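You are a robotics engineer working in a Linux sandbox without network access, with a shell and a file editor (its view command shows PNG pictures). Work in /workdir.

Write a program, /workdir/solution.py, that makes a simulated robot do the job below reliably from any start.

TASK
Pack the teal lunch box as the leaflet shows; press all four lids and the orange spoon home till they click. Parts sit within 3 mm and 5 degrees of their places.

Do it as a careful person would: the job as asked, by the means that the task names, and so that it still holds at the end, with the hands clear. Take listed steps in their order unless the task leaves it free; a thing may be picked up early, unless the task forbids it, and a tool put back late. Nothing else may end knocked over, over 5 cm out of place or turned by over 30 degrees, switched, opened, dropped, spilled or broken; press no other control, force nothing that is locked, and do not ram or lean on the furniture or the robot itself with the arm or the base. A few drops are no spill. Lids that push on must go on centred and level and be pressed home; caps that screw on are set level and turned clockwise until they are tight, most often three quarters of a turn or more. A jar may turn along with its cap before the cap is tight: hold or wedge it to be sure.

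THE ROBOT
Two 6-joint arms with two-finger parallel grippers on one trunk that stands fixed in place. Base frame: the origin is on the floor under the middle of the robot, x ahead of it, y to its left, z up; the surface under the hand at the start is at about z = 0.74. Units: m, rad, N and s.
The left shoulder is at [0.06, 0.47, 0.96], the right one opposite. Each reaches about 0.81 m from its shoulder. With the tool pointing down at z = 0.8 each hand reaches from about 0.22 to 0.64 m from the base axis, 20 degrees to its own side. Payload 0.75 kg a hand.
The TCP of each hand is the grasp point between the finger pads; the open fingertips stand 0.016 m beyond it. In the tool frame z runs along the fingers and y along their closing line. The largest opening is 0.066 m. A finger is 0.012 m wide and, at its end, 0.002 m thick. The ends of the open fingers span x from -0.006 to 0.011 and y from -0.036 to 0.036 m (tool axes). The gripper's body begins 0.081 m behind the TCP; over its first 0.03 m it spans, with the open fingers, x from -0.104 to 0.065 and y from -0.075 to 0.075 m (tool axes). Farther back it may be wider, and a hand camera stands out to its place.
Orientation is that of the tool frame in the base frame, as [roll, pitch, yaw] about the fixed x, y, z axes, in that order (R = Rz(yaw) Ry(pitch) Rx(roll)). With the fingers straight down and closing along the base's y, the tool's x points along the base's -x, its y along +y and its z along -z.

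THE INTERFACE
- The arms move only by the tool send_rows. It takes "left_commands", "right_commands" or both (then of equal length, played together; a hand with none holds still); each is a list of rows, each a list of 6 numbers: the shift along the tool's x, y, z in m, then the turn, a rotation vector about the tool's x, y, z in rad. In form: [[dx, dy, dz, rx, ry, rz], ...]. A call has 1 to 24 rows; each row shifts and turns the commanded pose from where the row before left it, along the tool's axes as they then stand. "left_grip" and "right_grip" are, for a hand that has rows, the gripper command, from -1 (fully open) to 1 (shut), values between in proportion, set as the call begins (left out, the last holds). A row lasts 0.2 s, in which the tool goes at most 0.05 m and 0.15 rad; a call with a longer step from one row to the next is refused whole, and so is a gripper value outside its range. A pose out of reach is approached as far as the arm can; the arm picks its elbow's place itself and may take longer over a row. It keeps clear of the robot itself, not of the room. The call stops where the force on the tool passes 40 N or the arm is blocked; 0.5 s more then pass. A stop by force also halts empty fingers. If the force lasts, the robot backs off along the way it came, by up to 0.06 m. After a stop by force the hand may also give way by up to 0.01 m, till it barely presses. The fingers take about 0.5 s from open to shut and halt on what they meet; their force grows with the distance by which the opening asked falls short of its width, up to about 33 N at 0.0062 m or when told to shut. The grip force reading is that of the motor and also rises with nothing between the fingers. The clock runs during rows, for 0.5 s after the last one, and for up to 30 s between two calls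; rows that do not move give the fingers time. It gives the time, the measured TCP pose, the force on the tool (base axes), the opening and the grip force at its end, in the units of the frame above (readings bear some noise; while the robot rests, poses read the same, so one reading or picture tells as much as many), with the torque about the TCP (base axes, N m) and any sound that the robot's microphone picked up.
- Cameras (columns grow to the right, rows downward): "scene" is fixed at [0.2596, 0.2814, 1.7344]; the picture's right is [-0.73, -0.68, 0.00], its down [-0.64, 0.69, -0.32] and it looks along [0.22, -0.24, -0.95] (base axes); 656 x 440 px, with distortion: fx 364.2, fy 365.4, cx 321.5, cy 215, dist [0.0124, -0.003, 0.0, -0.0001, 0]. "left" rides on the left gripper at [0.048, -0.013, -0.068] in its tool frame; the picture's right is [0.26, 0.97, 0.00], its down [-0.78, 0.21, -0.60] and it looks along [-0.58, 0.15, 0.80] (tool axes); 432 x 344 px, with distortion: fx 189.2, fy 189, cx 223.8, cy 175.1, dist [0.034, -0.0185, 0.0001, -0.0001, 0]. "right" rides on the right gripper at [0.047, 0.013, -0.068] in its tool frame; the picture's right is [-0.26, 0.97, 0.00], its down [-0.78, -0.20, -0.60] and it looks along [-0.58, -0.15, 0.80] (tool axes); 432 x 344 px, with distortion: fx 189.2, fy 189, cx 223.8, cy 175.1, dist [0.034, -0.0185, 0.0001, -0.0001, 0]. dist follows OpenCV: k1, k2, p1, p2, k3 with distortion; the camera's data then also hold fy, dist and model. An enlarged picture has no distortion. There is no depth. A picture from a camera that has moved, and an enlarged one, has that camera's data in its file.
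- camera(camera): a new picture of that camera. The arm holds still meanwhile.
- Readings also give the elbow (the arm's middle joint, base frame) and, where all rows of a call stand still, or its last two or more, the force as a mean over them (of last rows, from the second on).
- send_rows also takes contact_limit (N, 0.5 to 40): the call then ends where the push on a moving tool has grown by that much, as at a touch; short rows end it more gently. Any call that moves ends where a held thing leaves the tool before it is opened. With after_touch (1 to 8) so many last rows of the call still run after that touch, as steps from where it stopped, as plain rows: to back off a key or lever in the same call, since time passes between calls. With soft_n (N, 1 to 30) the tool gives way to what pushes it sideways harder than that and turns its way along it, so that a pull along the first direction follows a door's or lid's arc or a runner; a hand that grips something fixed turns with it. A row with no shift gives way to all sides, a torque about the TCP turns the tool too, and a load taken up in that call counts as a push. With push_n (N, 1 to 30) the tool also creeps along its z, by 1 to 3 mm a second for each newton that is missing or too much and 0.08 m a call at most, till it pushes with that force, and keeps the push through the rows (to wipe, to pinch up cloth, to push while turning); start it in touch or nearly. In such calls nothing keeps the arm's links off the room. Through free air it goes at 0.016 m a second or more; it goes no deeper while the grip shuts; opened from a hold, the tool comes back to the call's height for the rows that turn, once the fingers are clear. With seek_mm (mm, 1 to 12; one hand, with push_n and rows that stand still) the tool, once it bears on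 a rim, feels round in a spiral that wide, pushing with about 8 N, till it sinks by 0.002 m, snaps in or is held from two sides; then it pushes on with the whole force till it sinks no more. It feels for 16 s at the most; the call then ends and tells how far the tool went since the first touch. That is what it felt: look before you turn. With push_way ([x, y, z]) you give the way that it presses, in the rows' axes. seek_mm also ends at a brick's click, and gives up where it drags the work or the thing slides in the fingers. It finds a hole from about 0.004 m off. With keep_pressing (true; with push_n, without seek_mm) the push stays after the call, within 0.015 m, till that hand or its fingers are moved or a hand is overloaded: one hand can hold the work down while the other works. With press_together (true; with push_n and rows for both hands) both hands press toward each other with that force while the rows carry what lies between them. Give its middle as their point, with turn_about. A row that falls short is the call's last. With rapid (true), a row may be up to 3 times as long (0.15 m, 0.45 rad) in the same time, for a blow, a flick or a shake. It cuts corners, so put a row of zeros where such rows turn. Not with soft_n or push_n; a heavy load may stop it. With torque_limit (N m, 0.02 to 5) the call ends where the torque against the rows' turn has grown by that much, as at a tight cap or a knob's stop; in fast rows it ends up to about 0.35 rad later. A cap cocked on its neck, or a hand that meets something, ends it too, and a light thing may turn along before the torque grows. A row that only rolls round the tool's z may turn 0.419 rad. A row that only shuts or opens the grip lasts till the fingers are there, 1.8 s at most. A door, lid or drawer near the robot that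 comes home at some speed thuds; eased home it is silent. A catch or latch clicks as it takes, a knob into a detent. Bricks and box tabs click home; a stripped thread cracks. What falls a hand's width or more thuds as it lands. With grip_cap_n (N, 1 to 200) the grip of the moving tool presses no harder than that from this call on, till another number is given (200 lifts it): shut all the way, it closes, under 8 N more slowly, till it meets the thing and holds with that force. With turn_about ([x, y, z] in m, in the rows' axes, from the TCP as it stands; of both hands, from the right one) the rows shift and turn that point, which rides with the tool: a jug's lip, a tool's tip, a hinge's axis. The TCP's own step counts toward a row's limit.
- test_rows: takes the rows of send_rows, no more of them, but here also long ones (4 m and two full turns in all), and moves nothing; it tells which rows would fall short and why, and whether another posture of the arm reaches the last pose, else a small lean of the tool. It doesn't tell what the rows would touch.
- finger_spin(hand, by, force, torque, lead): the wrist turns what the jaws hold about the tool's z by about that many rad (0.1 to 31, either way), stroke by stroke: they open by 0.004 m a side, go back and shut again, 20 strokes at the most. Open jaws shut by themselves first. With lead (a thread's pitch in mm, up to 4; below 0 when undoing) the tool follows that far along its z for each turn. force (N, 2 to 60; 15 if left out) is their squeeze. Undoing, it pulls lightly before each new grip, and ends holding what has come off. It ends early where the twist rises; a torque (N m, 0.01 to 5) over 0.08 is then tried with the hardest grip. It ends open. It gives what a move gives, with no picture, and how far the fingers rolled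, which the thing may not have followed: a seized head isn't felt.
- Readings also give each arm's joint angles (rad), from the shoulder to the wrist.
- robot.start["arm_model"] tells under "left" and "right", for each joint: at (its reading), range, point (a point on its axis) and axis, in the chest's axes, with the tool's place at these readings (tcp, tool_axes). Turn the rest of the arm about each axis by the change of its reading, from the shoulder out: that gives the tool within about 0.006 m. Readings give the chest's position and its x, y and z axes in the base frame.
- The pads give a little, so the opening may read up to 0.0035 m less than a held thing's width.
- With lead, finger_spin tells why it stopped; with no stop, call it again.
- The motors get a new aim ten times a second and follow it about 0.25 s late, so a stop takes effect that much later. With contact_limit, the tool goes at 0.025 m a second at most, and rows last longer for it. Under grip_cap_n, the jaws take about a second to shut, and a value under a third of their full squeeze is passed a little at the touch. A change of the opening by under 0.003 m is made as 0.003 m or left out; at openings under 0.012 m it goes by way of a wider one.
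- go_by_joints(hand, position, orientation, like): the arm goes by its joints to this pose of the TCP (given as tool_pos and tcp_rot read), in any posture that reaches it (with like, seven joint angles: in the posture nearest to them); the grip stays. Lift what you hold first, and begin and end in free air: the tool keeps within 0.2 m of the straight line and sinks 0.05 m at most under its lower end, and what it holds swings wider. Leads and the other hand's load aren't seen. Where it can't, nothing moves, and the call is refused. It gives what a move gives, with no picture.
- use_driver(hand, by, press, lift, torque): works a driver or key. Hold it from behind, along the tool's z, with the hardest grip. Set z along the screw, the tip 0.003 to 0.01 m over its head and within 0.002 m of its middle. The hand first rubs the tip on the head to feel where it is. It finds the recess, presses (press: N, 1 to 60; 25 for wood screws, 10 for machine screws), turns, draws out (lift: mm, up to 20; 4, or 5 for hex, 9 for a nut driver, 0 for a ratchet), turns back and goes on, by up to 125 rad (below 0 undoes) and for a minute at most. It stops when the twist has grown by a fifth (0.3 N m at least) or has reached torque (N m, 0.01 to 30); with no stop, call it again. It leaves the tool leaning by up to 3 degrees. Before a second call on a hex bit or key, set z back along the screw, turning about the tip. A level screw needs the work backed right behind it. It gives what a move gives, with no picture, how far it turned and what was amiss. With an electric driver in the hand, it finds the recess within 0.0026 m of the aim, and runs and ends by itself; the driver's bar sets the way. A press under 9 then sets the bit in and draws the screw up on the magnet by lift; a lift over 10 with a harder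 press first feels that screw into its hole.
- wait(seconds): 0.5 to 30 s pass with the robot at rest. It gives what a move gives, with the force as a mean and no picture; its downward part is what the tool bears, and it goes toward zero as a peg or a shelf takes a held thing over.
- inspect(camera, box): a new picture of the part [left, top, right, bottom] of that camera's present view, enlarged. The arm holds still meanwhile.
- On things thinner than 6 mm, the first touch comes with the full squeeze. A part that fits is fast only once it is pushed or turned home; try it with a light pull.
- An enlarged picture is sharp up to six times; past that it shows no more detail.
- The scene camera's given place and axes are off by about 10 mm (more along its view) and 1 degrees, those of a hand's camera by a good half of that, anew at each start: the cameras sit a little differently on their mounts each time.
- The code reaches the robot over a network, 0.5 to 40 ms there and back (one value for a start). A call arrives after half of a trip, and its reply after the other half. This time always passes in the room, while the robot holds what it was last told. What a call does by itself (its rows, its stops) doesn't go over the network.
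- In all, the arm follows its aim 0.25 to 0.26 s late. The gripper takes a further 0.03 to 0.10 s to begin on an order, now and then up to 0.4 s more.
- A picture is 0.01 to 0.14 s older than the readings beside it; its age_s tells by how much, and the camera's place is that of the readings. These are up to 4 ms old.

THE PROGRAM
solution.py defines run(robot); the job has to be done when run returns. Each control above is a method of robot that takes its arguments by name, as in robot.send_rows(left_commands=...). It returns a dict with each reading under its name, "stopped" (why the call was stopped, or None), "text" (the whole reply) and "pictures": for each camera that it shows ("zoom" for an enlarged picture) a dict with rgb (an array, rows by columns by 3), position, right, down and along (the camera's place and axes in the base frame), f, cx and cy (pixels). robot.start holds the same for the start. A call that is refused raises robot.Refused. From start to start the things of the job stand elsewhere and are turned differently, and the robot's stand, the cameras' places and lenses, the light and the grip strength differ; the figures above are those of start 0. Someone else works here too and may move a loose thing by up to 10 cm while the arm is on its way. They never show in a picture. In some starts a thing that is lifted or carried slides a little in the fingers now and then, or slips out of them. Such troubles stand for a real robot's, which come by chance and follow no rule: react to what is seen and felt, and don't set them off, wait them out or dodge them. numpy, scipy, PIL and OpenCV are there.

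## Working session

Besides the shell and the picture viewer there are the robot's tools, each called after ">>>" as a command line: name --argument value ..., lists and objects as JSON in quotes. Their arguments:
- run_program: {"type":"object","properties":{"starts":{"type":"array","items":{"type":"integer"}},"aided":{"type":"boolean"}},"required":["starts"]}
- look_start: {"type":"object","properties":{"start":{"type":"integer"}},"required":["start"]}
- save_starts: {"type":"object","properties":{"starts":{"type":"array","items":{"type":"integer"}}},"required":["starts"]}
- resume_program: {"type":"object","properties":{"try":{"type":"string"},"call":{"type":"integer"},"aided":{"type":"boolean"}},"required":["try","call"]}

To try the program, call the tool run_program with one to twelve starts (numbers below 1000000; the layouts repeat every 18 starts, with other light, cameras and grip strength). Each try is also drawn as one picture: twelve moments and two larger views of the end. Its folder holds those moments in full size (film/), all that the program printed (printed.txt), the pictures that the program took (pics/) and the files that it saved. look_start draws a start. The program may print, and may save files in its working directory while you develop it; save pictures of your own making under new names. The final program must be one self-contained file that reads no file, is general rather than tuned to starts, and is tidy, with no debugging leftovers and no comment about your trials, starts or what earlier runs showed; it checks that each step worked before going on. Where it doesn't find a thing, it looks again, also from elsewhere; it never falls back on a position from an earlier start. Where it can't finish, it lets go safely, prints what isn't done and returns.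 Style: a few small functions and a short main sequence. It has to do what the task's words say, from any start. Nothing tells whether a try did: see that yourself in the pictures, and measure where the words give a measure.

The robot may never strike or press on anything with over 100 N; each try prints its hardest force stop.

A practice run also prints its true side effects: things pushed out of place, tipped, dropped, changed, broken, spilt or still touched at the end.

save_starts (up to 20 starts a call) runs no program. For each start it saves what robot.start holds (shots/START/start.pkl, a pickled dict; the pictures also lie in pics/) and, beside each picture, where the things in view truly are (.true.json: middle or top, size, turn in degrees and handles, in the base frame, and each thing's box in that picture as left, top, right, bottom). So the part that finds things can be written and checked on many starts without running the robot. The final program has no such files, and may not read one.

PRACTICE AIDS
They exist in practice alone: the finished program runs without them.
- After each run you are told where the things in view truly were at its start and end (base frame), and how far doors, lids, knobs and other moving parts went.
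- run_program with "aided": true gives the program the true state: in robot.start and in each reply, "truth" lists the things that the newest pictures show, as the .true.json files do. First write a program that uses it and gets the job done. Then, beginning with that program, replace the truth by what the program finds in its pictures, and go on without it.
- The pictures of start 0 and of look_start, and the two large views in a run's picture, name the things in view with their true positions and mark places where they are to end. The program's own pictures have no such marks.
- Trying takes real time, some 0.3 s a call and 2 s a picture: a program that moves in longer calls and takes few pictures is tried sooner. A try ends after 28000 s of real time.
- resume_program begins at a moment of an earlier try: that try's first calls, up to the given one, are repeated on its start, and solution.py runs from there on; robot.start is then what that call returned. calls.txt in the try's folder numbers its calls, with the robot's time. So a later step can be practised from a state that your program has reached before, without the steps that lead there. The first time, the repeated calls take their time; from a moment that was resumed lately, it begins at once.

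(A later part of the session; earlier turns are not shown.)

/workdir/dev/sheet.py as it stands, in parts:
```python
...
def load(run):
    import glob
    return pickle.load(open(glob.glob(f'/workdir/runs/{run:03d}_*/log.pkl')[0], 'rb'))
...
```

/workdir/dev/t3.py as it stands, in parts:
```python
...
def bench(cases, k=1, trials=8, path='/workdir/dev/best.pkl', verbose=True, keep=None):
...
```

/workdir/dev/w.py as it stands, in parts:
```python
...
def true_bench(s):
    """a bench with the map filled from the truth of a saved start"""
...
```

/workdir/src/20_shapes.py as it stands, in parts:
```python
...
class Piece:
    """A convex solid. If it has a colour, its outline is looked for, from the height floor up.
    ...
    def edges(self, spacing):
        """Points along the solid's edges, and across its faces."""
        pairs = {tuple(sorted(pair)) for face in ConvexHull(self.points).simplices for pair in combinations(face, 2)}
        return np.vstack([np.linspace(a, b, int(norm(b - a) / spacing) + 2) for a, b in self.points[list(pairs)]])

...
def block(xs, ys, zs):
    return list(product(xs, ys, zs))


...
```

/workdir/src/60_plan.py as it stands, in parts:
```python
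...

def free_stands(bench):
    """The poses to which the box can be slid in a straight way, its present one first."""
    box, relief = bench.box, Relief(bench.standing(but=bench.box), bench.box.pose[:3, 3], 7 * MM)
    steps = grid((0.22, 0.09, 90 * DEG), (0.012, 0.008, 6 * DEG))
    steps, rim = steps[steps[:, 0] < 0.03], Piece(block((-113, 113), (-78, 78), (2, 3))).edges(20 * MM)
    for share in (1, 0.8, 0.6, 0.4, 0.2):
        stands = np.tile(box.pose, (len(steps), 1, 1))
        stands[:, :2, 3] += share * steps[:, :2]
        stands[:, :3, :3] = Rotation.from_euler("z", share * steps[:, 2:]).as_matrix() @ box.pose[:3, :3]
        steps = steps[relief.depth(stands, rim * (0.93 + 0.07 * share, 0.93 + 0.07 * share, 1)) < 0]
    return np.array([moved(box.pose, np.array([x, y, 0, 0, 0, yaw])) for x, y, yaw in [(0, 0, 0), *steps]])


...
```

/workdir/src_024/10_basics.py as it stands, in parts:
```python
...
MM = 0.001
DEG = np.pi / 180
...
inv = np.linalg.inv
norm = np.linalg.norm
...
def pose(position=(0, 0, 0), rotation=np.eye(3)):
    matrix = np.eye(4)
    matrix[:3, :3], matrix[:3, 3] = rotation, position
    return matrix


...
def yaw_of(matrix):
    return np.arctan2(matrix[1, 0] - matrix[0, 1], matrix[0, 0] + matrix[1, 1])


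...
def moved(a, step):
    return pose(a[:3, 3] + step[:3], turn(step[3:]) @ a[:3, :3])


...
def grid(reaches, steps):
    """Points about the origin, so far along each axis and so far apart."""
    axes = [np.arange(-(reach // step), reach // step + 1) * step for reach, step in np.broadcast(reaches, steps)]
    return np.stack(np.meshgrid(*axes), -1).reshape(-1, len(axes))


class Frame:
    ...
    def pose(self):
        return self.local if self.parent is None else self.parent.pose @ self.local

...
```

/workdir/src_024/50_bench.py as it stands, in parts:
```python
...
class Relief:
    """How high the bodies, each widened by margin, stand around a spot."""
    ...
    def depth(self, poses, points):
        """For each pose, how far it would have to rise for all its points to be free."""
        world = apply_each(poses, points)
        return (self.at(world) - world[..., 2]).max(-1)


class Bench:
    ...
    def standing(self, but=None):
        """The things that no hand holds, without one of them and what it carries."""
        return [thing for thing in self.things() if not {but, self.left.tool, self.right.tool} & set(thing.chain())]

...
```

View /workdir/pics/a.png

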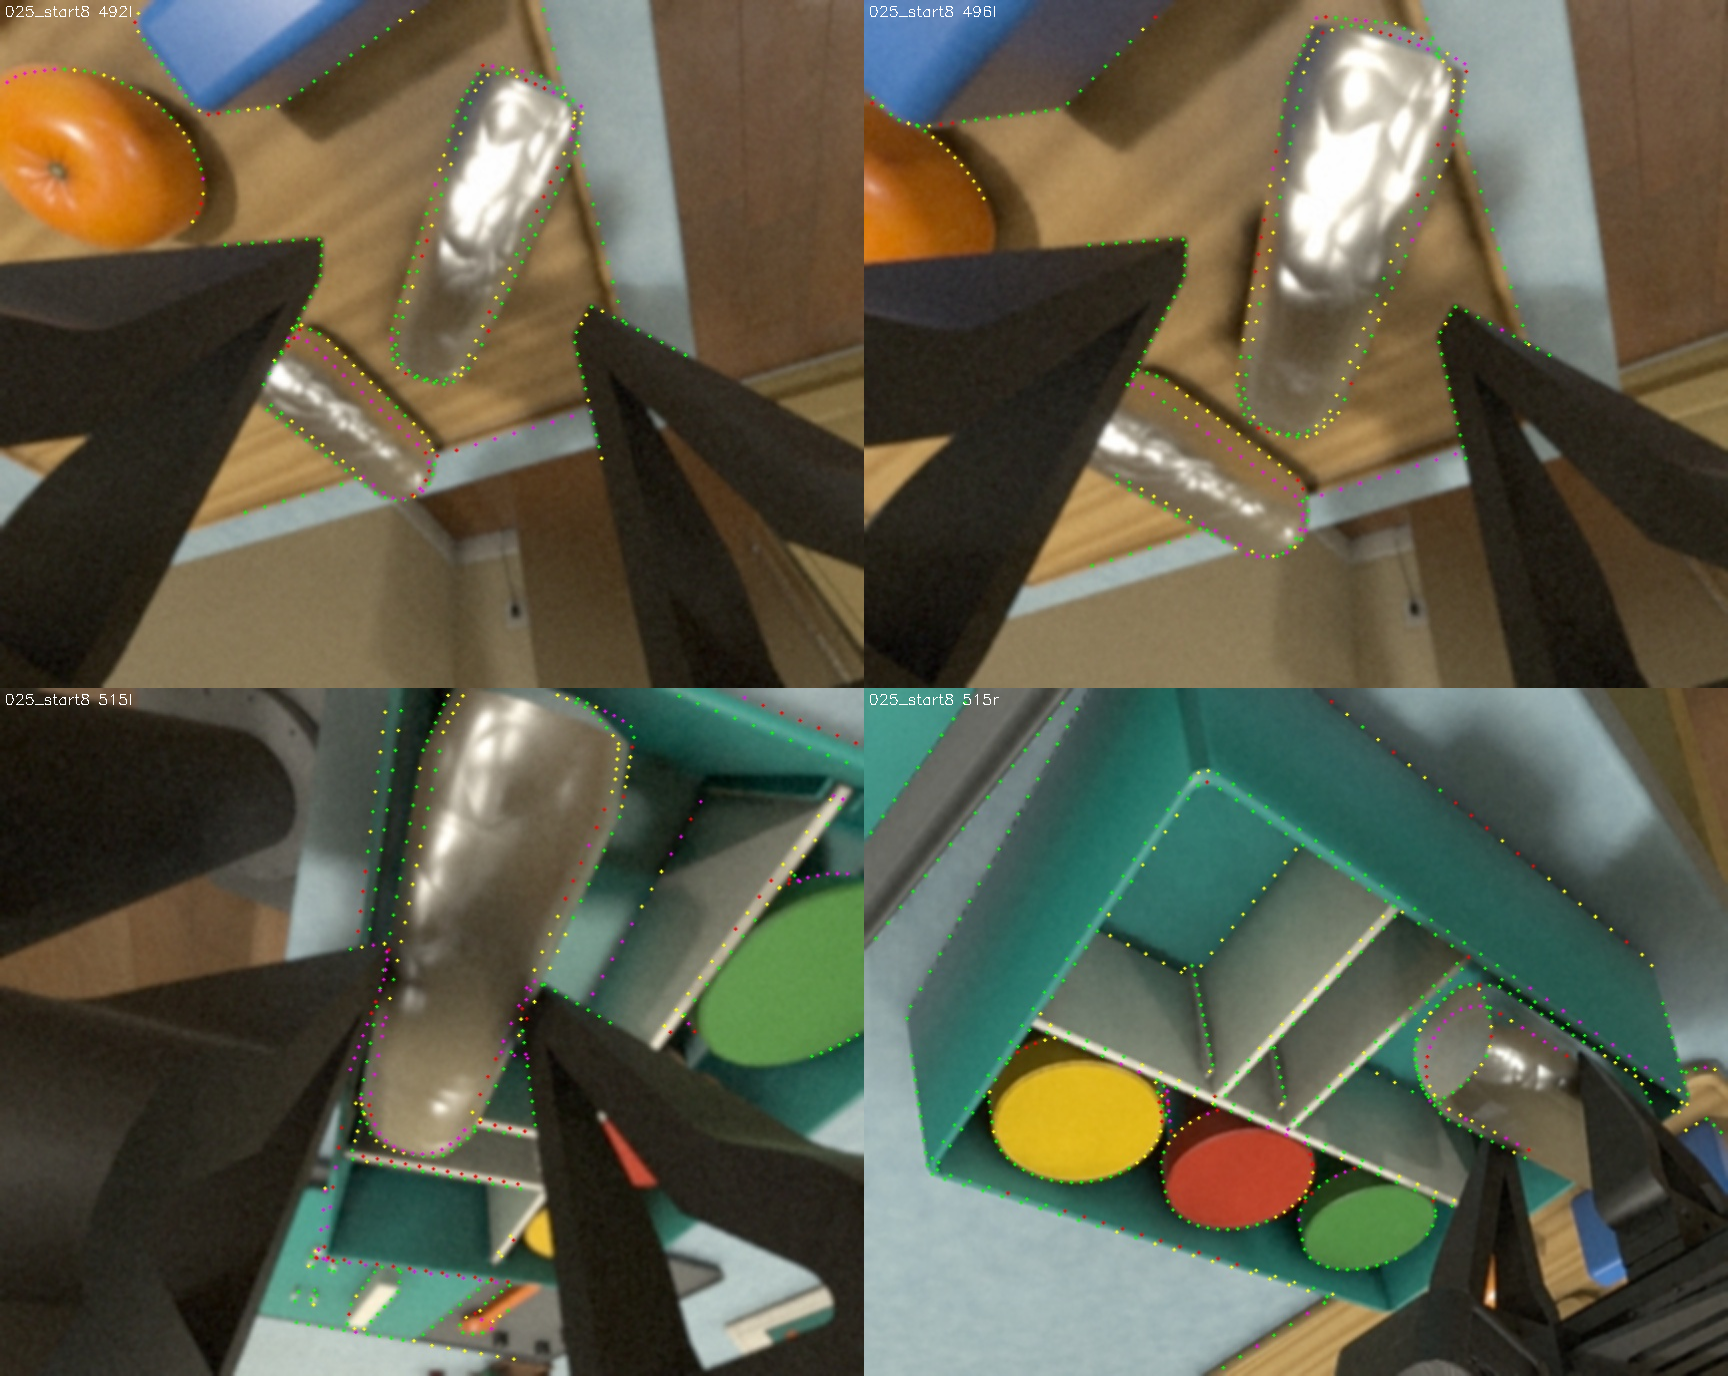

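```bash
cd /workdir && for d in runs/02[1-5]_start*; do echo "== $(basename $d) $(tail -1 $d/log.txt | cut -d']' -f1)"; grep -E "TROUBLE|Traceback" $d/log.txt | sed -E 's/^\[([0-9]+) [0-9]+ [0-9]+\] TROUBLE/\1/; s/the (left|right) arm was stopped: stopped in row [0-9]+ \((left|right) hand\)://; s/; the commanded.*//' | cut -c1-90 | awk -F': ' '{printf "%s|%s; ", $1, $NF} END {print ""}' | sed -E 's/the (foil burrito|short divider|long divider|lunch box lid|blue ice pack|mandarin|orange spoon|[a-z]+ pot lid|[a-z]+ [a-z]+ pot) //g' | cut -c1-900; done
```

```text
== 021_start0 [298 497 644
155 green guacamole pot|is not where it was; 184 green guacamole pot|is not where it was; 213 green guacamole pot|is not where it was; 224 green guacamole pot|is not where it was; 235 green guacamole pot|is not where it was; 246 green guacamole pot|is not where it was; 257 green guacamole pot|is not where it was; 268 green guacamole pot|is not where it was; 279 green guacamole pot|is not where it was; 290 green guacamole pot|is not where it was; 298 Giving up|could not be packed.; 298 Not done|green guacamole pot, red salsa pot, yellow queso pot, green pot lid, red pot; 
== 021_start10 [781 1297 1594
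585 foil burrito|does not sit right; 684 The foil burrito lies a little beside its place.|684 The foil burrito lies a little beside its place.; 781 Not done|foil burrito; 
== 021_start12 [1068 1700 2054
982 red pot lid|does not sit right; [1068 1700 2053] Traceback (most recent call last):|[1068 1700 2053] Traceback (most recent call last):; 
== 021_start13 [1033 1700 2119
754 green pot lid|the fingers did not get down to the green pot lid; [1033 1700 2119] Traceback (most recent call last):|[1033 1700 2119] Traceback (most recent call last):; 
== 021_start14 [885 1604 1881
574 foil burrito|does not sit right; 885 Not done|foil burrito; 
== 021_start16 [140 291 386
118 short divider|no grip reaches both the thing and its place; 120 short divider|no grip reaches both the thing and its place; 122 short divider|no grip reaches both the thing and its place; 124 short divider|no grip reaches both the thing and its place; 126 short divider|no grip reaches both the thing and its place; 128 short divider|no grip reaches both the thing and its place; 130 short divider|no grip reaches both the thing and its place; 132 short divider|no grip reaches both the thing and its place; 134 short divider|no grip reaches both the thing and its place; 136 short divider|no grip reaches both the thing and its place; 138 Giving up|could not be packed.; 140 Not done|short divider, short divider, green guacamole pot, red salsa pot, yellow que; 
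== 021_start17 [592 1046 1299
161 short divider|has slid in the fingers; 570 foil burrito|no grip reaches both the thing and its place; 572 foil burrito|no grip reaches both the thing and its place; 574 foil burrito|no grip reaches both the thing and its place; 576 foil burrito|no grip reaches both the thing and its place; 578 foil burrito|no grip reaches both the thing and its place; 580 foil burrito|no grip reaches both the thing and its place; 582 foil burrito|no grip reaches both the thing and its place; 584 foil burrito|no grip reaches both the thing and its place; 586 foil burrito|no grip reaches both the thing and its place; 588 foil burrito|no grip reaches both the thing and its place; 590 Giving up|could not be packed.; 592 Not done|foil burrito, blue ice pack, mandarin, lunch box lid, orange spoon; 
== 021_start2 [1094 1685 2036
1092 Giving up|could not be packed.; 1094 Not done|green pot lid, red pot lid, yellow pot lid, foil burrito, foil burrito, blu; 
== 021_start6 [912 1590 2013
274 yellow queso pot| the held thing left the tool; 857 orange spoon|is not where it was; 912 The lunch box is packed and closed.|912 The lunch box is packed and closed.; 
== 021_start8 [918 1702 2250
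120 short divider|did not go down on to its seat; 574 foil burrito|does not sit right; 616 foil burrito|has slid in the fingers; 807 mandarin|did not go down on to its seat; 859 mandarin|did not go down on to its seat; 917 mandarin|did not go down on to its seat; [918 1702 2250] Traceback (most recent call last):|[918 1702 2250] Traceback (most recent call last):; Traceback (most recent call last):|Traceback (most recent call last):; 
== 022_start0 [22 39 81

== 022_start17 [20 36 76

== 022_start19 [20 35 70

== 022_start22 [24 42 85

== 022_start25 [22 35 70

== 022_start29 [20 37 77

== 022_start33 [22 35 72

== 022_start35 [22 45 85

== 023_start7 [535 974 1047

== 024_start1 [725 1500 1309
163 the left hand does not get to where it should|163 the left hand does not get to where it should; 317 the left hand does not get to where it should|317 the left hand does not get to where it should; 678 the left hand does not get to where it should|678 the left hand does not get to where it should; 713 the left hand does not get to where it should|713 the left hand does not get to where it should; [725 1500 1309] Traceback (most recent call last):|[725 1500 1309] Traceback (most recent call last):; 
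== 024_start11 [757 1500 1358
[757 1500 1358] Traceback (most recent call last):|[757 1500 1358] Traceback (most recent call last):; 
== 024_start7 [777 1501 1392
[777 1501 1392] Traceback (most recent call last):|[777 1501 1392] Traceback (most recent call last):; 
== 024_start9 [707 1502 1333
104  the held thing left the tool|104  the held thing left the tool; 123 the left hand does not get to where it should|123 the left hand does not get to where it should; 270 the left hand does not get to where it should|270 the left hand does not get to where it should; 411 the left hand does not get to where it should|411 the left hand does not get to where it should; 426  the held thing left the tool|426  the held thing left the tool; 561 the left hand does not get to where it should|561 the left hand does not get to where it should; 666  the held thing left the tool|666  the held thing left the tool; 676  the held thing left the tool|676  the held thing left the tool; [707 1502 1333] Traceback (most recent call last):|[707 1502 1333] Traceback (most recent call last):; 
== 025_start0 [789 1403 2041
101 short divider|the fingers did not get down to the short divider; 694 lunch box lid| the held thing left the tool; 789 The lunch box is packed and closed.|789 The lunch box is packed and closed.; 
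== 025_start10 [846 1496 2094
750 lunch box lid|did not go down on to its seat; 846 The lunch box is packed and closed.|846 The lunch box is packed and closed.; 
== 025_start12 [879 1569 2162
696 mandarin|did not go down on to its seat; 879 The lunch box is packed and closed.|879 The lunch box is packed and closed.; 
== 025_start13 [808 1451 2120
144 short divider|is not where it was; 280 yellow queso pot|is not where it was; 808 The lunch box is packed and closed.|808 The lunch box is packed and closed.; 
== 025_start16 [1219 2354 3124
112 short divider|no grip reaches both the thing and its place; 122 short divider|no grip reaches both the thing and its place; 132 short divider|no grip reaches both the thing and its place; 142 short divider|no grip reaches both the thing and its place; 152 short divider|no grip reaches both the thing and its place; 162 short divider|no grip reaches both the thing and its place; 244 short divider|did not go down on to its seat; 355 short divider|did not go down on to its seat; 377 short divider|did not go down on to its seat; 987 mandarin|did not go down on to its seat; 1161 orange spoon|did not click; 1219 The lunch box is packed and closed.|1219 The lunch box is packed and closed.; 
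== 025_start17 [856 1572 2264
39 long divider|the fingers did not close on the teal lunch box as they should; 856 The lunch box is packed and closed.|856 The lunch box is packed and closed.; 
== 025_start2 [780 1370 1953
28 long divider|the teal lunch box is not where it was; 780 The lunch box is packed and closed.|780 The lunch box is packed and closed.; 
== 025_start8 [822 1491 2119
364 red pot lid|is not where it was; 544 foil burrito| the held thing left the tool; 822 Not done|foil burrito; 
```

```bash
cd /workdir && ./lg 025_start16 20 400 -q | cut -c1-200 | head -150
```

```text
26 choose_stand -> (array([488.4, 154.9]), -90, ('left', '[75 -77.5 48] [0 0 0]', array([380.4, 154.9]), -78)) cpu 2
38 lower True [-0.5 -0.4 -0.4 -0.1 0 -0.1]
44 find_again teal lunch box
47 fetch long divider
47 choose_grip -> ('[65 0 33.3] [-43 0 180]', '[-43 0 180]') cpu 0.1
60 lower True [-0.5 -0.1 0 -0.1 -0.1 0.4]
97 lower True [2 -0.9 -0.1 -0.2 0.2 -0.6]
98 wriggle [3.5 1.3 2.5 -0.2 0.1 -0.7]
103 lower False [4.8 3 6.2 0.5 -0.1 -0.2]
112 END long divider [2.1 0 0] done true [-0.1 10.2 -2] yaw 0 tilt [0] map-true [-0.5 2.2 0.4]
112 choose_stand -> (array([398.1, 159.8]), -79, None) cpu 1.8
112 fetch short divider
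112 TROUBLE short divider: no grip reaches both the thing and its place
114 take_stock
119 find_again short divider
122 choose_stand -> (array([398.2, 159.4]), -78, None) cpu 2.1
122 fetch short divider
122 TROUBLE short divider: no grip reaches both the thing and its place
124 take_stock
129 find_again short divider
132 choose_stand -> (array([397.5, 159.1]), -78, None) cpu 2
132 fetch short divider
132 TROUBLE short divider: no grip reaches both the thing and its place
134 take_stock
139 find_again short divider
142 choose_stand -> (array([396.9, 158.6]), -78, None) cpu 1.8
142 fetch short divider
142 TROUBLE short divider: no grip reaches both the thing and its place
144 take_stock
149 find_again short divider
152 choose_stand -> (array([396.4, 158.1]), -78, None) cpu 1.7
152 fetch short divider
152 TROUBLE short divider: no grip reaches both the thing and its place
154 take_stock
159 find_again short divider
162 choose_stand -> (array([395.9, 157.8]), -78, None) cpu 1.9
162 fetch short divider
162 TROUBLE short divider: no grip reaches both the thing and its place
164 take_stock
169 find_again short divider
174 choose_stand -> (array([395.4, 157.4]), -78, ('left', '[75 -77.5 48] [0 0 0]', array([395.4, 149.4]), -78)) cpu 1.9
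185 lower True [1.2 -0.1 -0.9 -0.4 0.2 0.3]
191 find_again teal lunch box
193 fetch short divider
193 choose_grip -> ('[16 0 33.3] [-43 0 180]', '[-43 0 180]') cpu 0.3
207 lower True [0.6 0.7 0.1 0.1 -0.3 0.5]
242 lower False [0 3.8 41.8 0.6 -0.4 0.5]
244 TROUBLE short divider: the short divider did not go down on to its seat
246 put_back short divider
265 lower True [1.1 -0.2 1.6 0 0 -0.6]
271 choose_stand -> (array([397.9, 153.3]), -77, None) cpu 1.8
271 fetch short divider
271 choose_grip -> ('[16 0 33.3] [-43 0 180]', '[-43 0 180]') cpu 0.2
284 lower True [1 -0.5 -0.1 0 -0.4 0.5]
314 lower True [2.8 1 3 -0.1 -0.8 0.1]
323 END short divider [1.4 0 0] done true [5.5 -31.8 -2] yaw -90 tilt [0, 0] map-true [1.4 0.4 0.4]
323 choose_stand -> (array([399.9, 155.7]), -78, None) cpu 1.5
323 fetch short divider
323 choose_grip -> ('[16 0 33.3] [-43 -5 180]', '[-43 0 180]') cpu 0.2
333 lower True [0 -0.4 -0.9 -0.5 -0.6 -0.4]
353 lower False [3.5 1.6 29.2 0.1 -0.8 -0.1]
355 TROUBLE short divider: the short divider did not go down on to its seat
375 lower False [0.8 2.7 37.9 -0.5 -1 0.4]
377 TROUBLE short divider: the short divider did not go down on to its seat
```

View /workdir/runs/025_start16/film.png

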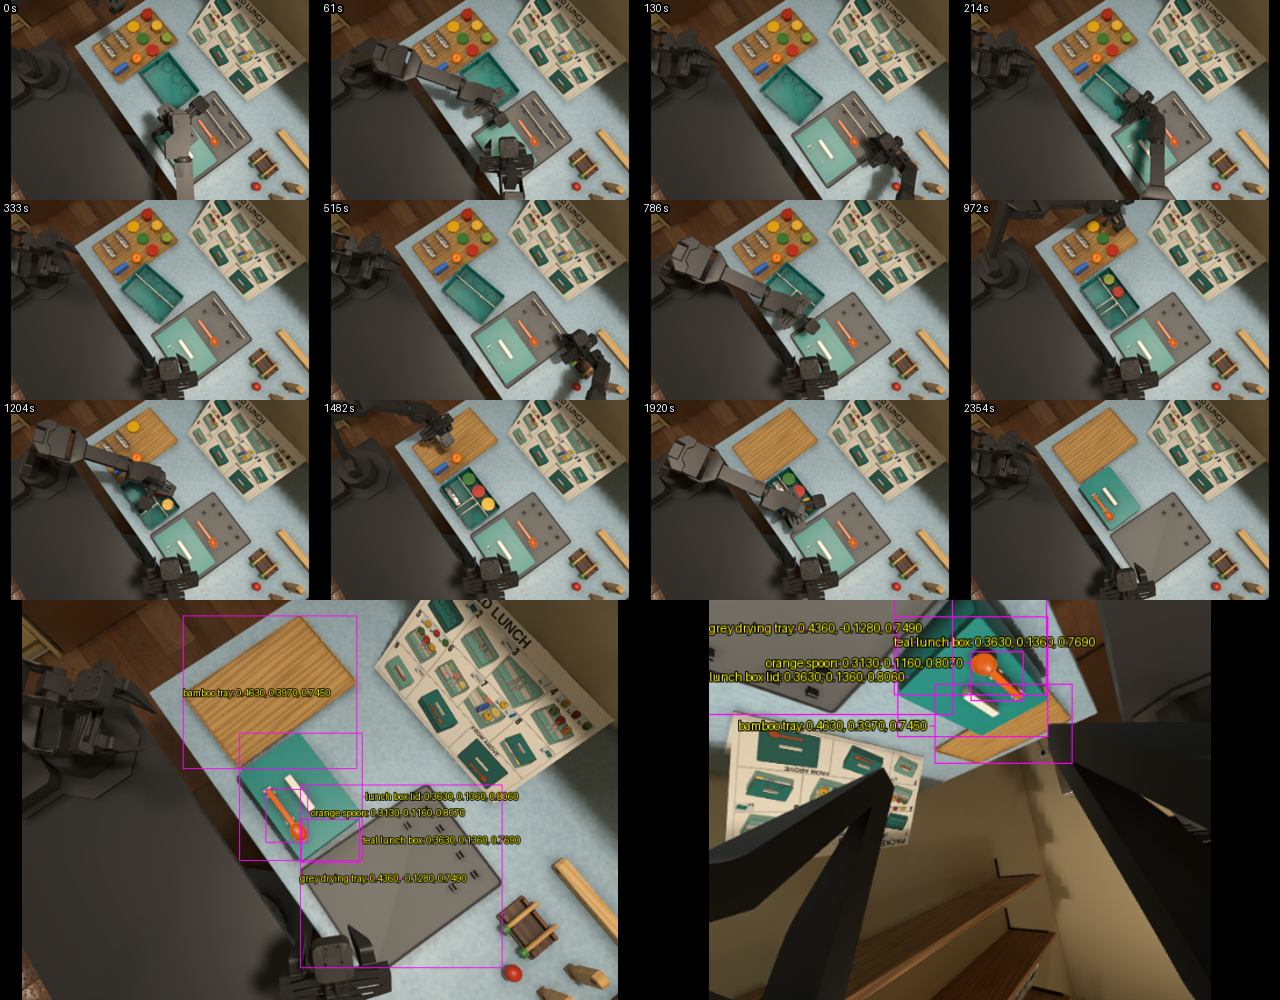

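```bash
cd /workdir && cat dev/t6.py; ls shots | tr '\n' ' '; OMP_NUM_THREADS=1 ./p <<'EOF'
from w import *
for s in range(18):
    b, jobs = true_bench(s)
    board, tray = b.trays
    print(s, 'box', b.box.pose[:2,3]/MM, round(yaw_of(b.box.pose)/DEG), 'tray', tray.pose[:2,3]/MM, round(yaw_of(tray.pose)/DEG), 'board', board.pose[:2,3]/MM, round(yaw_of(board.pose)/DEG), 'gap', round(abs((inv(tray.pose) @ board.pose)[0,3])/MM - 134 - 114))
EOF
```

```text
from w import *
for s in map(int, sys.argv[1:] or range(18)):
    b,jobs=true_bench(s)
    for j in jobs: j.thing.attach(b.trays[j.hand is b.right])
    if norm(jobs[1].thing.pose[:3,3]-b.right.shoulder)>norm(jobs[2].thing.pose[:3,3]-b.right.shoulder): jobs[1].thing.local,jobs[2].thing.local=jobs[2].thing.local,jobs[1].thing.local
    out=[f'{s}:']
    for k,j in enumerate(jobs):
        try: loc=j.thing.local; choose_grip(b,j); j.thing.local=loc; need=False
        except Trouble: need=True
        r=choose_stand(b,jobs[k:]) if True else None
        if r: b.box.local=r[3]; out.append(f'BOX {(b.box.pose[:2,3]/MM).round()} {yaw_of(b.box.pose)/DEG:.0f}')
        try:
            g,h=choose_grip(b,j); par,loc=j.thing.parent,j.thing.local
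            j.thing.parent,j.thing.local=j.hand.tool,inv(h); w,rise=choose_seat(b,j)
            e=Rotation.from_matrix(g[:3,:3]@about_y(np.pi)).as_euler("yxz")/DEG; t=j.place@w@h
            d=norm((t[:3,3]-j.hand.length*t[:3,2]-j.hand.shoulder)[:2])/MM
            if k not in (4,6,7,8): out.append(f'{short(j.thing.name)[:4]} l{-e[0]:.0f} r{e[1]:.0f} ^{rise/MM:.0f} d{d:.0f}'.replace('-0 ','0 ').replace(' r0','').replace(' ^0',''))
        except Trouble as t: out.append(f'{short(j.thing.name)} FAIL')
        j.thing.parent,j.thing.local=j.host,j.seat
    print(*out,sep=' | ')
0 1 10 11 12 13 14 15 16 17 2 3 4 5 6 7 8 9 0 box [475.  -5.] -90 tray [ 442.32 -290.23] -85 board [448.3  224.07] -78 gap 264
1 box [480.  -1.] -92 tray [ 420.11 -293.34] -87 board [440.23 244.12] -85 gap 288
2 box [473.  42.] -84 tray [ 426.11 -243.66] -93 board [437. 310.] -90 gap 305
3 box [532. 136.] -93 tray [ 488.11 -146.34] -87 board [492.01 401.75] -91 gap 299
4 box [501. 148.] -34 tray [ 415.01 -138.45] -89 board [448.67 413.57] -90 gap 303
5 box [522.  10.] -91 tray [ 477.2  -294.79] -86 board [487. 260.] -90 gap 305
6 box [475.  -5.] -90 tray [ 437.2  -284.21] -94 board [443.38 242.29] -84 gap 278
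7 box [470. -15.] 19 tray [ 441.11 -287.34] -87 board [434.41 241.53] -85 gap 281
8 box [531.  94.] -101 tray [ 468.05 -190.1 ] -92 board [484.82 338.22] -84 gap 281
9 box [483.   3.] -92 tray [ 437.05 -290.1 ] -92 board [444.69 253.62] -91 gap 296
10 box [506. -13.] 177 tray [ 424.2  -276.21] -94 board [431.41 240.53] -85 gap 268
11 box [475.  15.] -3 tray [ 421.05 -283.1 ] -92 board [436.67 262.17] -90 gap 297
12 box [475.  45.] -90 tray [ 419.11 -237.34] -87 board [443.34 302.87] -90 gap 290
13 box [534.  87.] -87 tray [ 479.2  -195.79] -86 board [506.1  351.61] -92 gap 296
14 box [486.  -3.] 170 tray [ 436.01 -285.45] -89 board [443.3  269.33] -96 gap 307
15 box [492. -14.] 169 tray [ 428.45 -285.32] -96 board [431.47 254.59] -93 gap 289
16 box [475. 145.] -90 tray [ 439.01 -127.55] -91 board [459.36 396.38] -89 gap 276
17 box [480.  41.] 14 tray [ 418.01 -237.55] -91 board [444.67 294.87] -90 gap 285
```

```bash
cd /workdir/dev && (OMP_NUM_THREADS=1 python3 t6.py 0 1 2 3 4 5 6 7 8 > /tmp/a.txt & OMP_NUM_THREADS=1 python3 t6.py 9 10 11 12 13 14 15 16 17 > /tmp/b.txt; wait; cat /tmp/a.txt /tmp/b.txt)
```

```text
0: | lond l24 d531 | shod l24 d547 | shod l24 d521 | greg l24 ^3 d553 | yelquepot FAIL | yelpotlid FAIL | foib l12 ^36 d524 | foib l12 ^25 d555 | bluicepac FAIL | man FAIL | lunb l24 d563 | oras l24 d526
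1: | BOX [348.  -1.] -86 | lond l12 d541 | shod l0 d529 | shod l12 d478 | greg l24 d493 | yelq l24 ^4 d565 | foib l0 ^36 d484 | foib l0 ^28 d504 | blui l12 ^6 d543 | man l24 ^9 d542 | lunb l12 d517 | oras l0 d525
2: | BOX [329.  26.] -90 | lond l12 d552 | shod l0 d546 | shod l24 d483 | greg l12 d472 | yelq l24 d544 | foib l0 ^36 d449 | foib l0 ^25 d472 | blui l0 ^6 d524 | man l12 ^6 d539 | lunb l12 d528 | oras l0 d545
3: | BOX [376. 104.] -87 | lond l24 d542 | shod l43 r-5 ^4 d576 | shod l51 r-10 ^11 d535 | greg l12 d441 | yelq l12 d529 | foib l0 ^36 d411 | foib l12 ^9 d405 | blui l0 ^6 d484 | man l12 ^4 d508 | lunb l35 r5 d556 | oras l24 d556
4: | BOX [333. 124.] -88 | lond l24 d532 | shod l43 ^4 d590 | shod l43 ^4 d558 | greg l24 d380 | yelq l12 d487 | foib l0 ^36 d369 | foib l0 ^7 d395 | blui l0 ^6 d443 | man l12 ^4 d467 | lunb l24 r5 d567 | oras l24 d555
5: | BOX [378.  18.] -91 | lond l24 d536 | shod l12 r-5 d541 | shod l24 r-5 d494 | greg l24 d492 | yelq l24 ^4 d560 | foib l0 ^36 d481 | foib l0 ^25 d507 | blui l12 ^6 d532 | man l24 ^9 d541 | lunb l12 d548 | oras l12 d520
6: | BOX [367.  -5.] -84 | lond l12 d549 | shod l0 d535 | shod l12 d482 | greg l24 d506 | yelquepot FAIL | foib l0 ^36 d498 | foib l0 ^28 d517 | blui l12 ^6 d557 | man l24 ^9 d555 | lunb l12 d526 | oras l0 d529
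7: | BOX [374.  25.] 7 | lond l24 d537 | shod l12 d535 | shod l24 d530 | greg l12 d442 | yelq l12 d506 | foib l12 ^36 d559 | foib l0 ^28 d533 | blui l12 ^6 d548 | man l24 ^9 d551 | lunb l24 d537 | oras l12 d522
8: | BOX [399.  78.] -83 | lond l24 d545 | shod l35 d556 | shod l35 r-5 d528 | greg l24 d458 | yelq l24 d541 | foib l0 ^36 d447 | foib l0 ^28 d471 | blui l0 ^6 d522 | man l12 ^6 d537 | lunb l24 d570 | oras l24 d546
9: | BOX [339.  11.] -92 | lond l12 d544 | shod l0 d538 | shod l12 d490 | greg l24 d477 | yelq l24 d560 | foib l0 ^36 d466 | foib l0 ^28 d490 | blui l0 ^6 d541 | man l12 ^6 d556 | lunb l12 d520 | oras l0 d537
10: | BOX [374.   3.] -171 | lond l12 d544 | shod l24 d527 | shod l12 d536 | greg l24 d553 | yelq l12 d545 | foib l0 ^36 d543 | foib l24 ^28 d540 | blui l0 ^6 d528 | man l0 ^8 d508 | lunb l12 d541 | oras l24 d555
11: | BOX [367.  -1.] -3 | lond l12 d544 | shod l0 d539 | shod l12 d521 | BOX [367.  55.] 3 | greg l12 d413 | yelq l12 d488 | foib l0 ^36 d539 | foib l0 ^28 d500 | blui l12 ^6 d522 | man l12 ^4 d549 | lunb l35 d551 | oras l12 d544
12: | BOX [331.  21.] -90 | lond l12 d549 | shod l0 d542 | shod l24 d479 | greg l24 d464 | yelq l24 d550 | foib l0 ^36 d455 | foib l0 ^25 d477 | blui l0 ^6 d530 | man l12 ^6 d545 | lunb l12 d525 | oras l0 d541
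13: | BOX [390.  55.] -87 | lond l12 d545 | shod l24 r-5 d549 | shod l35 r-5 ^3 d505 | greg l24 d470 | yelq l24 d530 | foib l0 ^36 d459 | foib l12 ^9 d449 | blui l0 ^6 d533 | man l12 ^6 d548 | lunb l24 d553 | oras l24 d522
14: | BOX [354.   5.] -178 | lond l12 d536 | shod l12 d548 | shod l12 r-5 d531 | greg l24 d546 | yelq l12 d527 | foib l0 ^36 d537 | foib l12 ^28 d547 | blui l0 ^6 d514 | man l0 ^8 d490 | lunb l12 d537 | oras l24 d561
15: | BOX [360.   2.] -107 | lond l12 d542 | shod l0 d546 | shod l12 d504 | greg l12 d524 | yelq l24 d563 | foib l0 ^36 d483 | foib l0 ^28 d517 | blui l12 ^6 d518 | man l12 ^11 d545 | lunb l12 d520 | oras l12 d506
16: | BOX [367. 145.] -78 | lond l43 ^3 d550 | shod l43 ^6 d582 | shod l43 r-5 ^7 d553 | greg l12 d401 | yelq l12 d501 | foib l0 ^36 d377 | foib l0 ^28 d399 | blui l0 ^6 d452 | man l0 ^8 d502 | lunb l35 r5 d588 | oras l35 d555
17: | BOX [372.  17.] 8 | lond l12 d551 | shod l12 d529 | shod l24 d525 | greg l12 d448 | yelq l12 d509 | foib l24 ^36 d557 | foib l0 ^25 d540 | blui l12 ^6 d553 | man l24 ^9 d557 | lunb l12 d552 | oras l0 d540
```

```bash
cd /workdir && OMP_NUM_THREADS=1 ./p <<'EOF'
import pickle, glob, numpy as np
for d in sorted(glob.glob('/workdir/runs/*/log.pkl')):
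    try: L = pickle.load(open(d,'rb'))
    except Exception as e: continue
    for i, e in enumerate(L):
        r = e[2]
        if 'left the tool' in str(r.get('stopped')):
            side = 'left' if 'left hand' in r['stopped'] else 'right'
            p = np.array(r[side + '_tool_pos'])
            # when was it gripped
            g = max(k for k in range(i) if L[k][1].get(side + '_grip', -1) > 0.9)
            pg = np.array(L[g][2][side + '_tool_pos'])
            name = e[3]
            def near(T): 
                c = [x for x in T or [] if x['name'] == name]
                return [(x['centre'], x['yaw'], x.get('tilt')) for x in sorted(c, key=lambda x: np.linalg.norm(np.array(x['centre'])[:2] - p[:2]))[:1]]
            after = next((near(L[k][2].get('truth')) for k in range(i + 2, min(i + 12, len(L))) if near(L[k][2].get('truth'))), None)
            print(d.split('/')[-2], i, name, 'dt %.1f' % (r['time'] - L[g][2]['time']), 'moved', ((p - pg) * 1000).round(), r['stopped'][:22], 'before', near(L[g][2].get('truth')), 'after', after, r.get('heard'))
EOF
grep -l SLID runs/*/log.txt | while read f; do echo $f $(grep SLID $f | cut -c1-100); done
```

```text
015_start3 120 long divider dt 2.5 moved [-2. -3. 19.] stopped in row 7 (righ before [([0.43, 0.114, 0.768], -84.0, 0)] after [([0.43, 0.111, 0.767], -85.0, 0)] None
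015_start5 186 foil burrito dt 5.3 moved [ -2. -33.  82.] stopped in row 7 (left before [([0.391, 0.298, 0.762], -75.0, 0)] after [([0.413, 0.194, 0.764], -79.0, 4)] None
019_start3 647 yellow pot lid dt 154.2 moved [ -46. -456.   78.] stopped in row 6 (left before [([0.542, 0.478, 0.75], -1.0, 0)] after [([0.56, -0.004, 0.754], -42.0, 162)] None
019_start4 730 blue ice pack dt 1.3 moved [-0. -1. 17.] stopped in row 5 (left before [([0.314, 0.343, 0.767], 0.0, 0)] after [([0.313, 0.342, 0.766], 0.0, 0)] None
020_start3 54 long divider dt 4.5 moved [-12.  24.  89.] stopped in row 5 (righ before [([0.571, -0.141, 0.767], -87.0, 0)] after [([0.573, -0.149, 0.776], -85.0, 7)] None
021_start6 273 yellow queso pot dt 2.5 moved [ 1. -2. 27.] stopped in row 10 (lef before [([0.571, 0.26, 0.764], 0.0, 0)] after [([0.571, 0.259, 0.764], -2.0, 0)] None
024_start9 103 None dt 3.3 moved [ 1. -1. 26.] stopped in row 10 (lef before [] after None None
024_start9 425 None dt 5.6 moved [-5.  2. 64.] stopped in row 7 (left before [] after None None
024_start9 665 None dt 4.5 moved [-2.  2. 92.] stopped in row 6 (left before [] after None None
024_start9 675 None dt 5.6 moved [ 7. -2. 26.] stopped in row 7 (left before [] after None None
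025_start0 693 lunch box lid dt 6.3 moved [ 3.  9. 91.] stopped in row 4 (righ before [([0.365, -0.295, 0.757], -85.0, 0)] after [([0.366, -0.295, 0.757], -85.0, 0)] None
025_start8 543 foil burrito dt 5.0 moved [-19. -99.  87.] stopped in row 7 (left before [([0.44, 0.416, 0.762], 97.0, 1)] after [([0.444, 0.411, 0.762], 97.0, 2)] None
runs/015_start12/log.txt [163 232 286] SLID [-0.01 -0.07 -0.1 -0.04 0.06 0.17]
runs/015_start5/log.txt [141 204 253] SLID [-10.23 -0.3 1.63 -0.26 -5.86 -0.35] [162 236 309] SLID [ 3.59 0.46 -4.43 0.17 5.66 0.9 ]
runs/018_start5/log.txt [171 244 405] SLID [-0.43 0.87 2.01 0.34 -1.72 0.2 ]
runs/019_start16/log.txt [376 590 770] SLID [-1.66 0.52 0.26 0.4 5.74 -0.01]
runs/019_start3/log.txt [607 918 1211] SLID [ -1.35 0.06 3.22 -0.15 -11.51 -0. ]
runs/019_start4/log.txt [91 150 218] SLID [ -8.15 0.17 -16.96 -0.44 -13.04 0.03] [419 659 863] SLID [ -0.96 0.03 2.28 0.2 -11.78 -0.01] [487 764 1024] SLID [-1.6 -0.1 -0.13 0.48 5.99 -0.03] [499 789 1065] SLID [ 0.85 -0.15 0.56 -0.08 -6.19 0.02]
runs/019_start5/log.txt [470 676 890] SLID [ -1.48 0. 0.78 0.21 -21.86 -0.03]
runs/019_start7/log.txt [386 593 793] SLID [-0.2 0.28 -2.05 0.59 7.47 -0.04] [871 1369 1742] SLID [ -7.21 0.34 -2.05 0.24 -12.1 0.21] [889 1426 1807] SLID [ 8.29 0.14 13.14 0.14 24.31 0.04] [943 1569 1967] SLID [ 3.26 0.33 -20.27 0.26 -5.99 0.15] [961 1618 2026] SLID [11.72 0.03 3.29 0.01 6.55 0.08] [971 1635 2051] SLID [ 0.66 -0.27 -5.56 -0.02 17.55 0.21]
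runs/021_start17/log.txt [161 286 377] SLID [ -8.99 -0.45 0.5 -0.85 -18.46 -0.05]
runs/021_start8/log.txt [616 1122 1481] SLID [ 3.66 -0.17 -1.03 -0.01 -1.82 0.32]
```

```bash
cd /workdir/dev && cat > /tmp/patch.py <<'EOF'
import w
src = '''
def free_stands(bench):
    box, relief = bench.box, Relief(bench.standing(but=bench.box), bench.box.pose[:3, 3], 7 * MM)
    steps = grid((0.22, 0.09, 90 * DEG), (0.012, 0.008, 6 * DEG))
    steps, rim = steps[steps[:, 0] < 0.03], Piece(block((-113, 113), (-78, 78), (2, 3))).edges(20 * MM)
    for share in (1,):
        stands = np.tile(box.pose, (len(steps), 1, 1))
        stands[:, :2, 3] += share * steps[:, :2]
        stands[:, :3, :3] = Rotation.from_euler("z", share * steps[:, 2:]).as_matrix() @ box.pose[:3, :3]
        steps = steps[relief.depth(stands, rim * (0.93 + 0.07 * share, 0.93 + 0.07 * share, 1)) < 0]
    return np.array([moved(box.pose, np.array([x, y, 0, 0, 0, yaw])) for x, y, yaw in [(0, 0, 0), *steps]])
'''
exec(src, w.__dict__)
exec(open('/workdir/dev/t6.py').read())
EOF
(OMP_NUM_THREADS=1 PYTHONPATH=/workdir/dev python3 /tmp/patch.py 3 4 13 1 > /tmp/a.txt & OMP_NUM_THREADS=1 PYTHONPATH=/workdir/dev python3 /tmp/patch.py 16 8 9 5 > /tmp/b.txt; wait; cat /tmp/a.txt /tmp/b.txt)
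```

```text
Traceback (most recent call last):
  File "/tmp/patch.py", line 1, in <module>
    import w
  File "/workdir/dev/w.py", line 4, in <module>
    from sheet import load, pic, mosaic, sheet
  File "/workdir/dev/sheet.py", line 1, in <module>
    import pickle, numpy as np, cv2
ModuleNotFoundError: No module named 'cv2'
Traceback (most recent call last):
  File "/tmp/patch.py", line 1, in <module>
    import w
  File "/workdir/dev/w.py", line 4, in <module>
    from sheet import load, pic, mosaic, sheet
  File "/workdir/dev/sheet.py", line 1, in <module>
    import pickle, numpy as np, cv2
ModuleNotFoundError: No module named 'cv2'
```

```bash
cd /workdir && cat p; echo $PYTHONPATH; (OMP_NUM_THREADS=1 PYTHONPATH=/workdir/dev:$PYTHONPATH python3 /tmp/patch.py 3 4 13 1 > /tmp/a.txt & OMP_NUM_THREADS=1 PYTHONPATH=/workdir/dev:$PYTHONPATH python3 /tmp/patch.py 16 8 9 5 > /tmp/b.txt; wait; cat /tmp/a.txt /tmp/b.txt)
```

```text
#!/bin/bash
# runs python from stdin with dev/v.py loaded; removes the old picture first
cd /workdir; rm -f pics/a.png; { echo "import sys; sys.path.insert(0,'/workdir/dev')"; cat; } > /tmp/a$$.py; OMP_NUM_THREADS=1 python3 /tmp/a$$.py; rm /tmp/a$$.py
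3: | BOX [376. 104.] -87 | lond l24 d542 | shod l43 r-5 ^4 d576 | shod l51 r-10 ^11 d535 | greg l12 d441 | yelq l12 d529 | foib l0 ^36 d411 | foib l12 ^9 d405 | blui l0 ^6 d484 | man l12 ^4 d508 | lunb l35 r5 d556 | oras l24 d556
4: | BOX [333. 116.] -88 | lond l24 d525 | shod l35 d587 | shod l43 ^4 d550 | greg l24 d387 | yelq l12 d493 | foib l0 ^36 d376 | foib l0 ^7 d401 | blui l0 ^6 d450 | man l12 ^4 d473 | lunb l24 r5 d560 | oras l24 d547
13: | BOX [390.  55.] -87 | lond l12 d545 | shod l24 r-5 d549 | shod l35 r-5 ^3 d505 | greg l24 d470 | yelq l24 d530 | foib l0 ^36 d459 | foib l12 ^9 d449 | blui l0 ^6 d533 | man l12 ^6 d548 | lunb l24 d553 | oras l24 d522
1: | BOX [348.  -1.] -86 | lond l12 d541 | shod l0 d529 | shod l12 d478 | greg l24 d493 | yelq l24 ^4 d565 | foib l0 ^36 d484 | foib l0 ^28 d504 | blui l12 ^6 d543 | man l24 ^9 d542 | lunb l12 d517 | oras l0 d525
16: | BOX [367. 145.] -78 | lond l43 ^3 d550 | shod l43 ^6 d582 | shod l43 r-5 ^7 d553 | greg l12 d401 | yelq l12 d501 | foib l0 ^36 d377 | foib l0 ^28 d399 | blui l0 ^6 d452 | man l0 ^8 d502 | lunb l35 r5 d588 | oras l35 d555
8: | BOX [399.  78.] -83 | lond l24 d545 | shod l35 d556 | shod l35 r-5 d528 | greg l24 d458 | yelq l24 d541 | foib l0 ^36 d447 | foib l0 ^28 d471 | blui l0 ^6 d522 | man l12 ^6 d537 | lunb l24 d570 | oras l24 d546
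9: | BOX [339.  11.] -92 | lond l12 d544 | shod l0 d538 | shod l12 d490 | greg l24 d477 | yelq l24 d560 | foib l0 ^36 d466 | foib l0 ^28 d490 | blui l0 ^6 d541 | man l12 ^6 d556 | lunb l12 d520 | oras l0 d537
5: | BOX [378.  18.] -91 | lond l24 d536 | shod l12 r-5 d541 | shod l24 r-5 d494 | greg l24 d492 | yelq l24 ^4 d560 | foib l0 ^36 d481 | foib l0 ^25 d507 | blui l12 ^6 d532 | man l24 ^9 d541 | lunb l12 d548 | oras l12 d520
```

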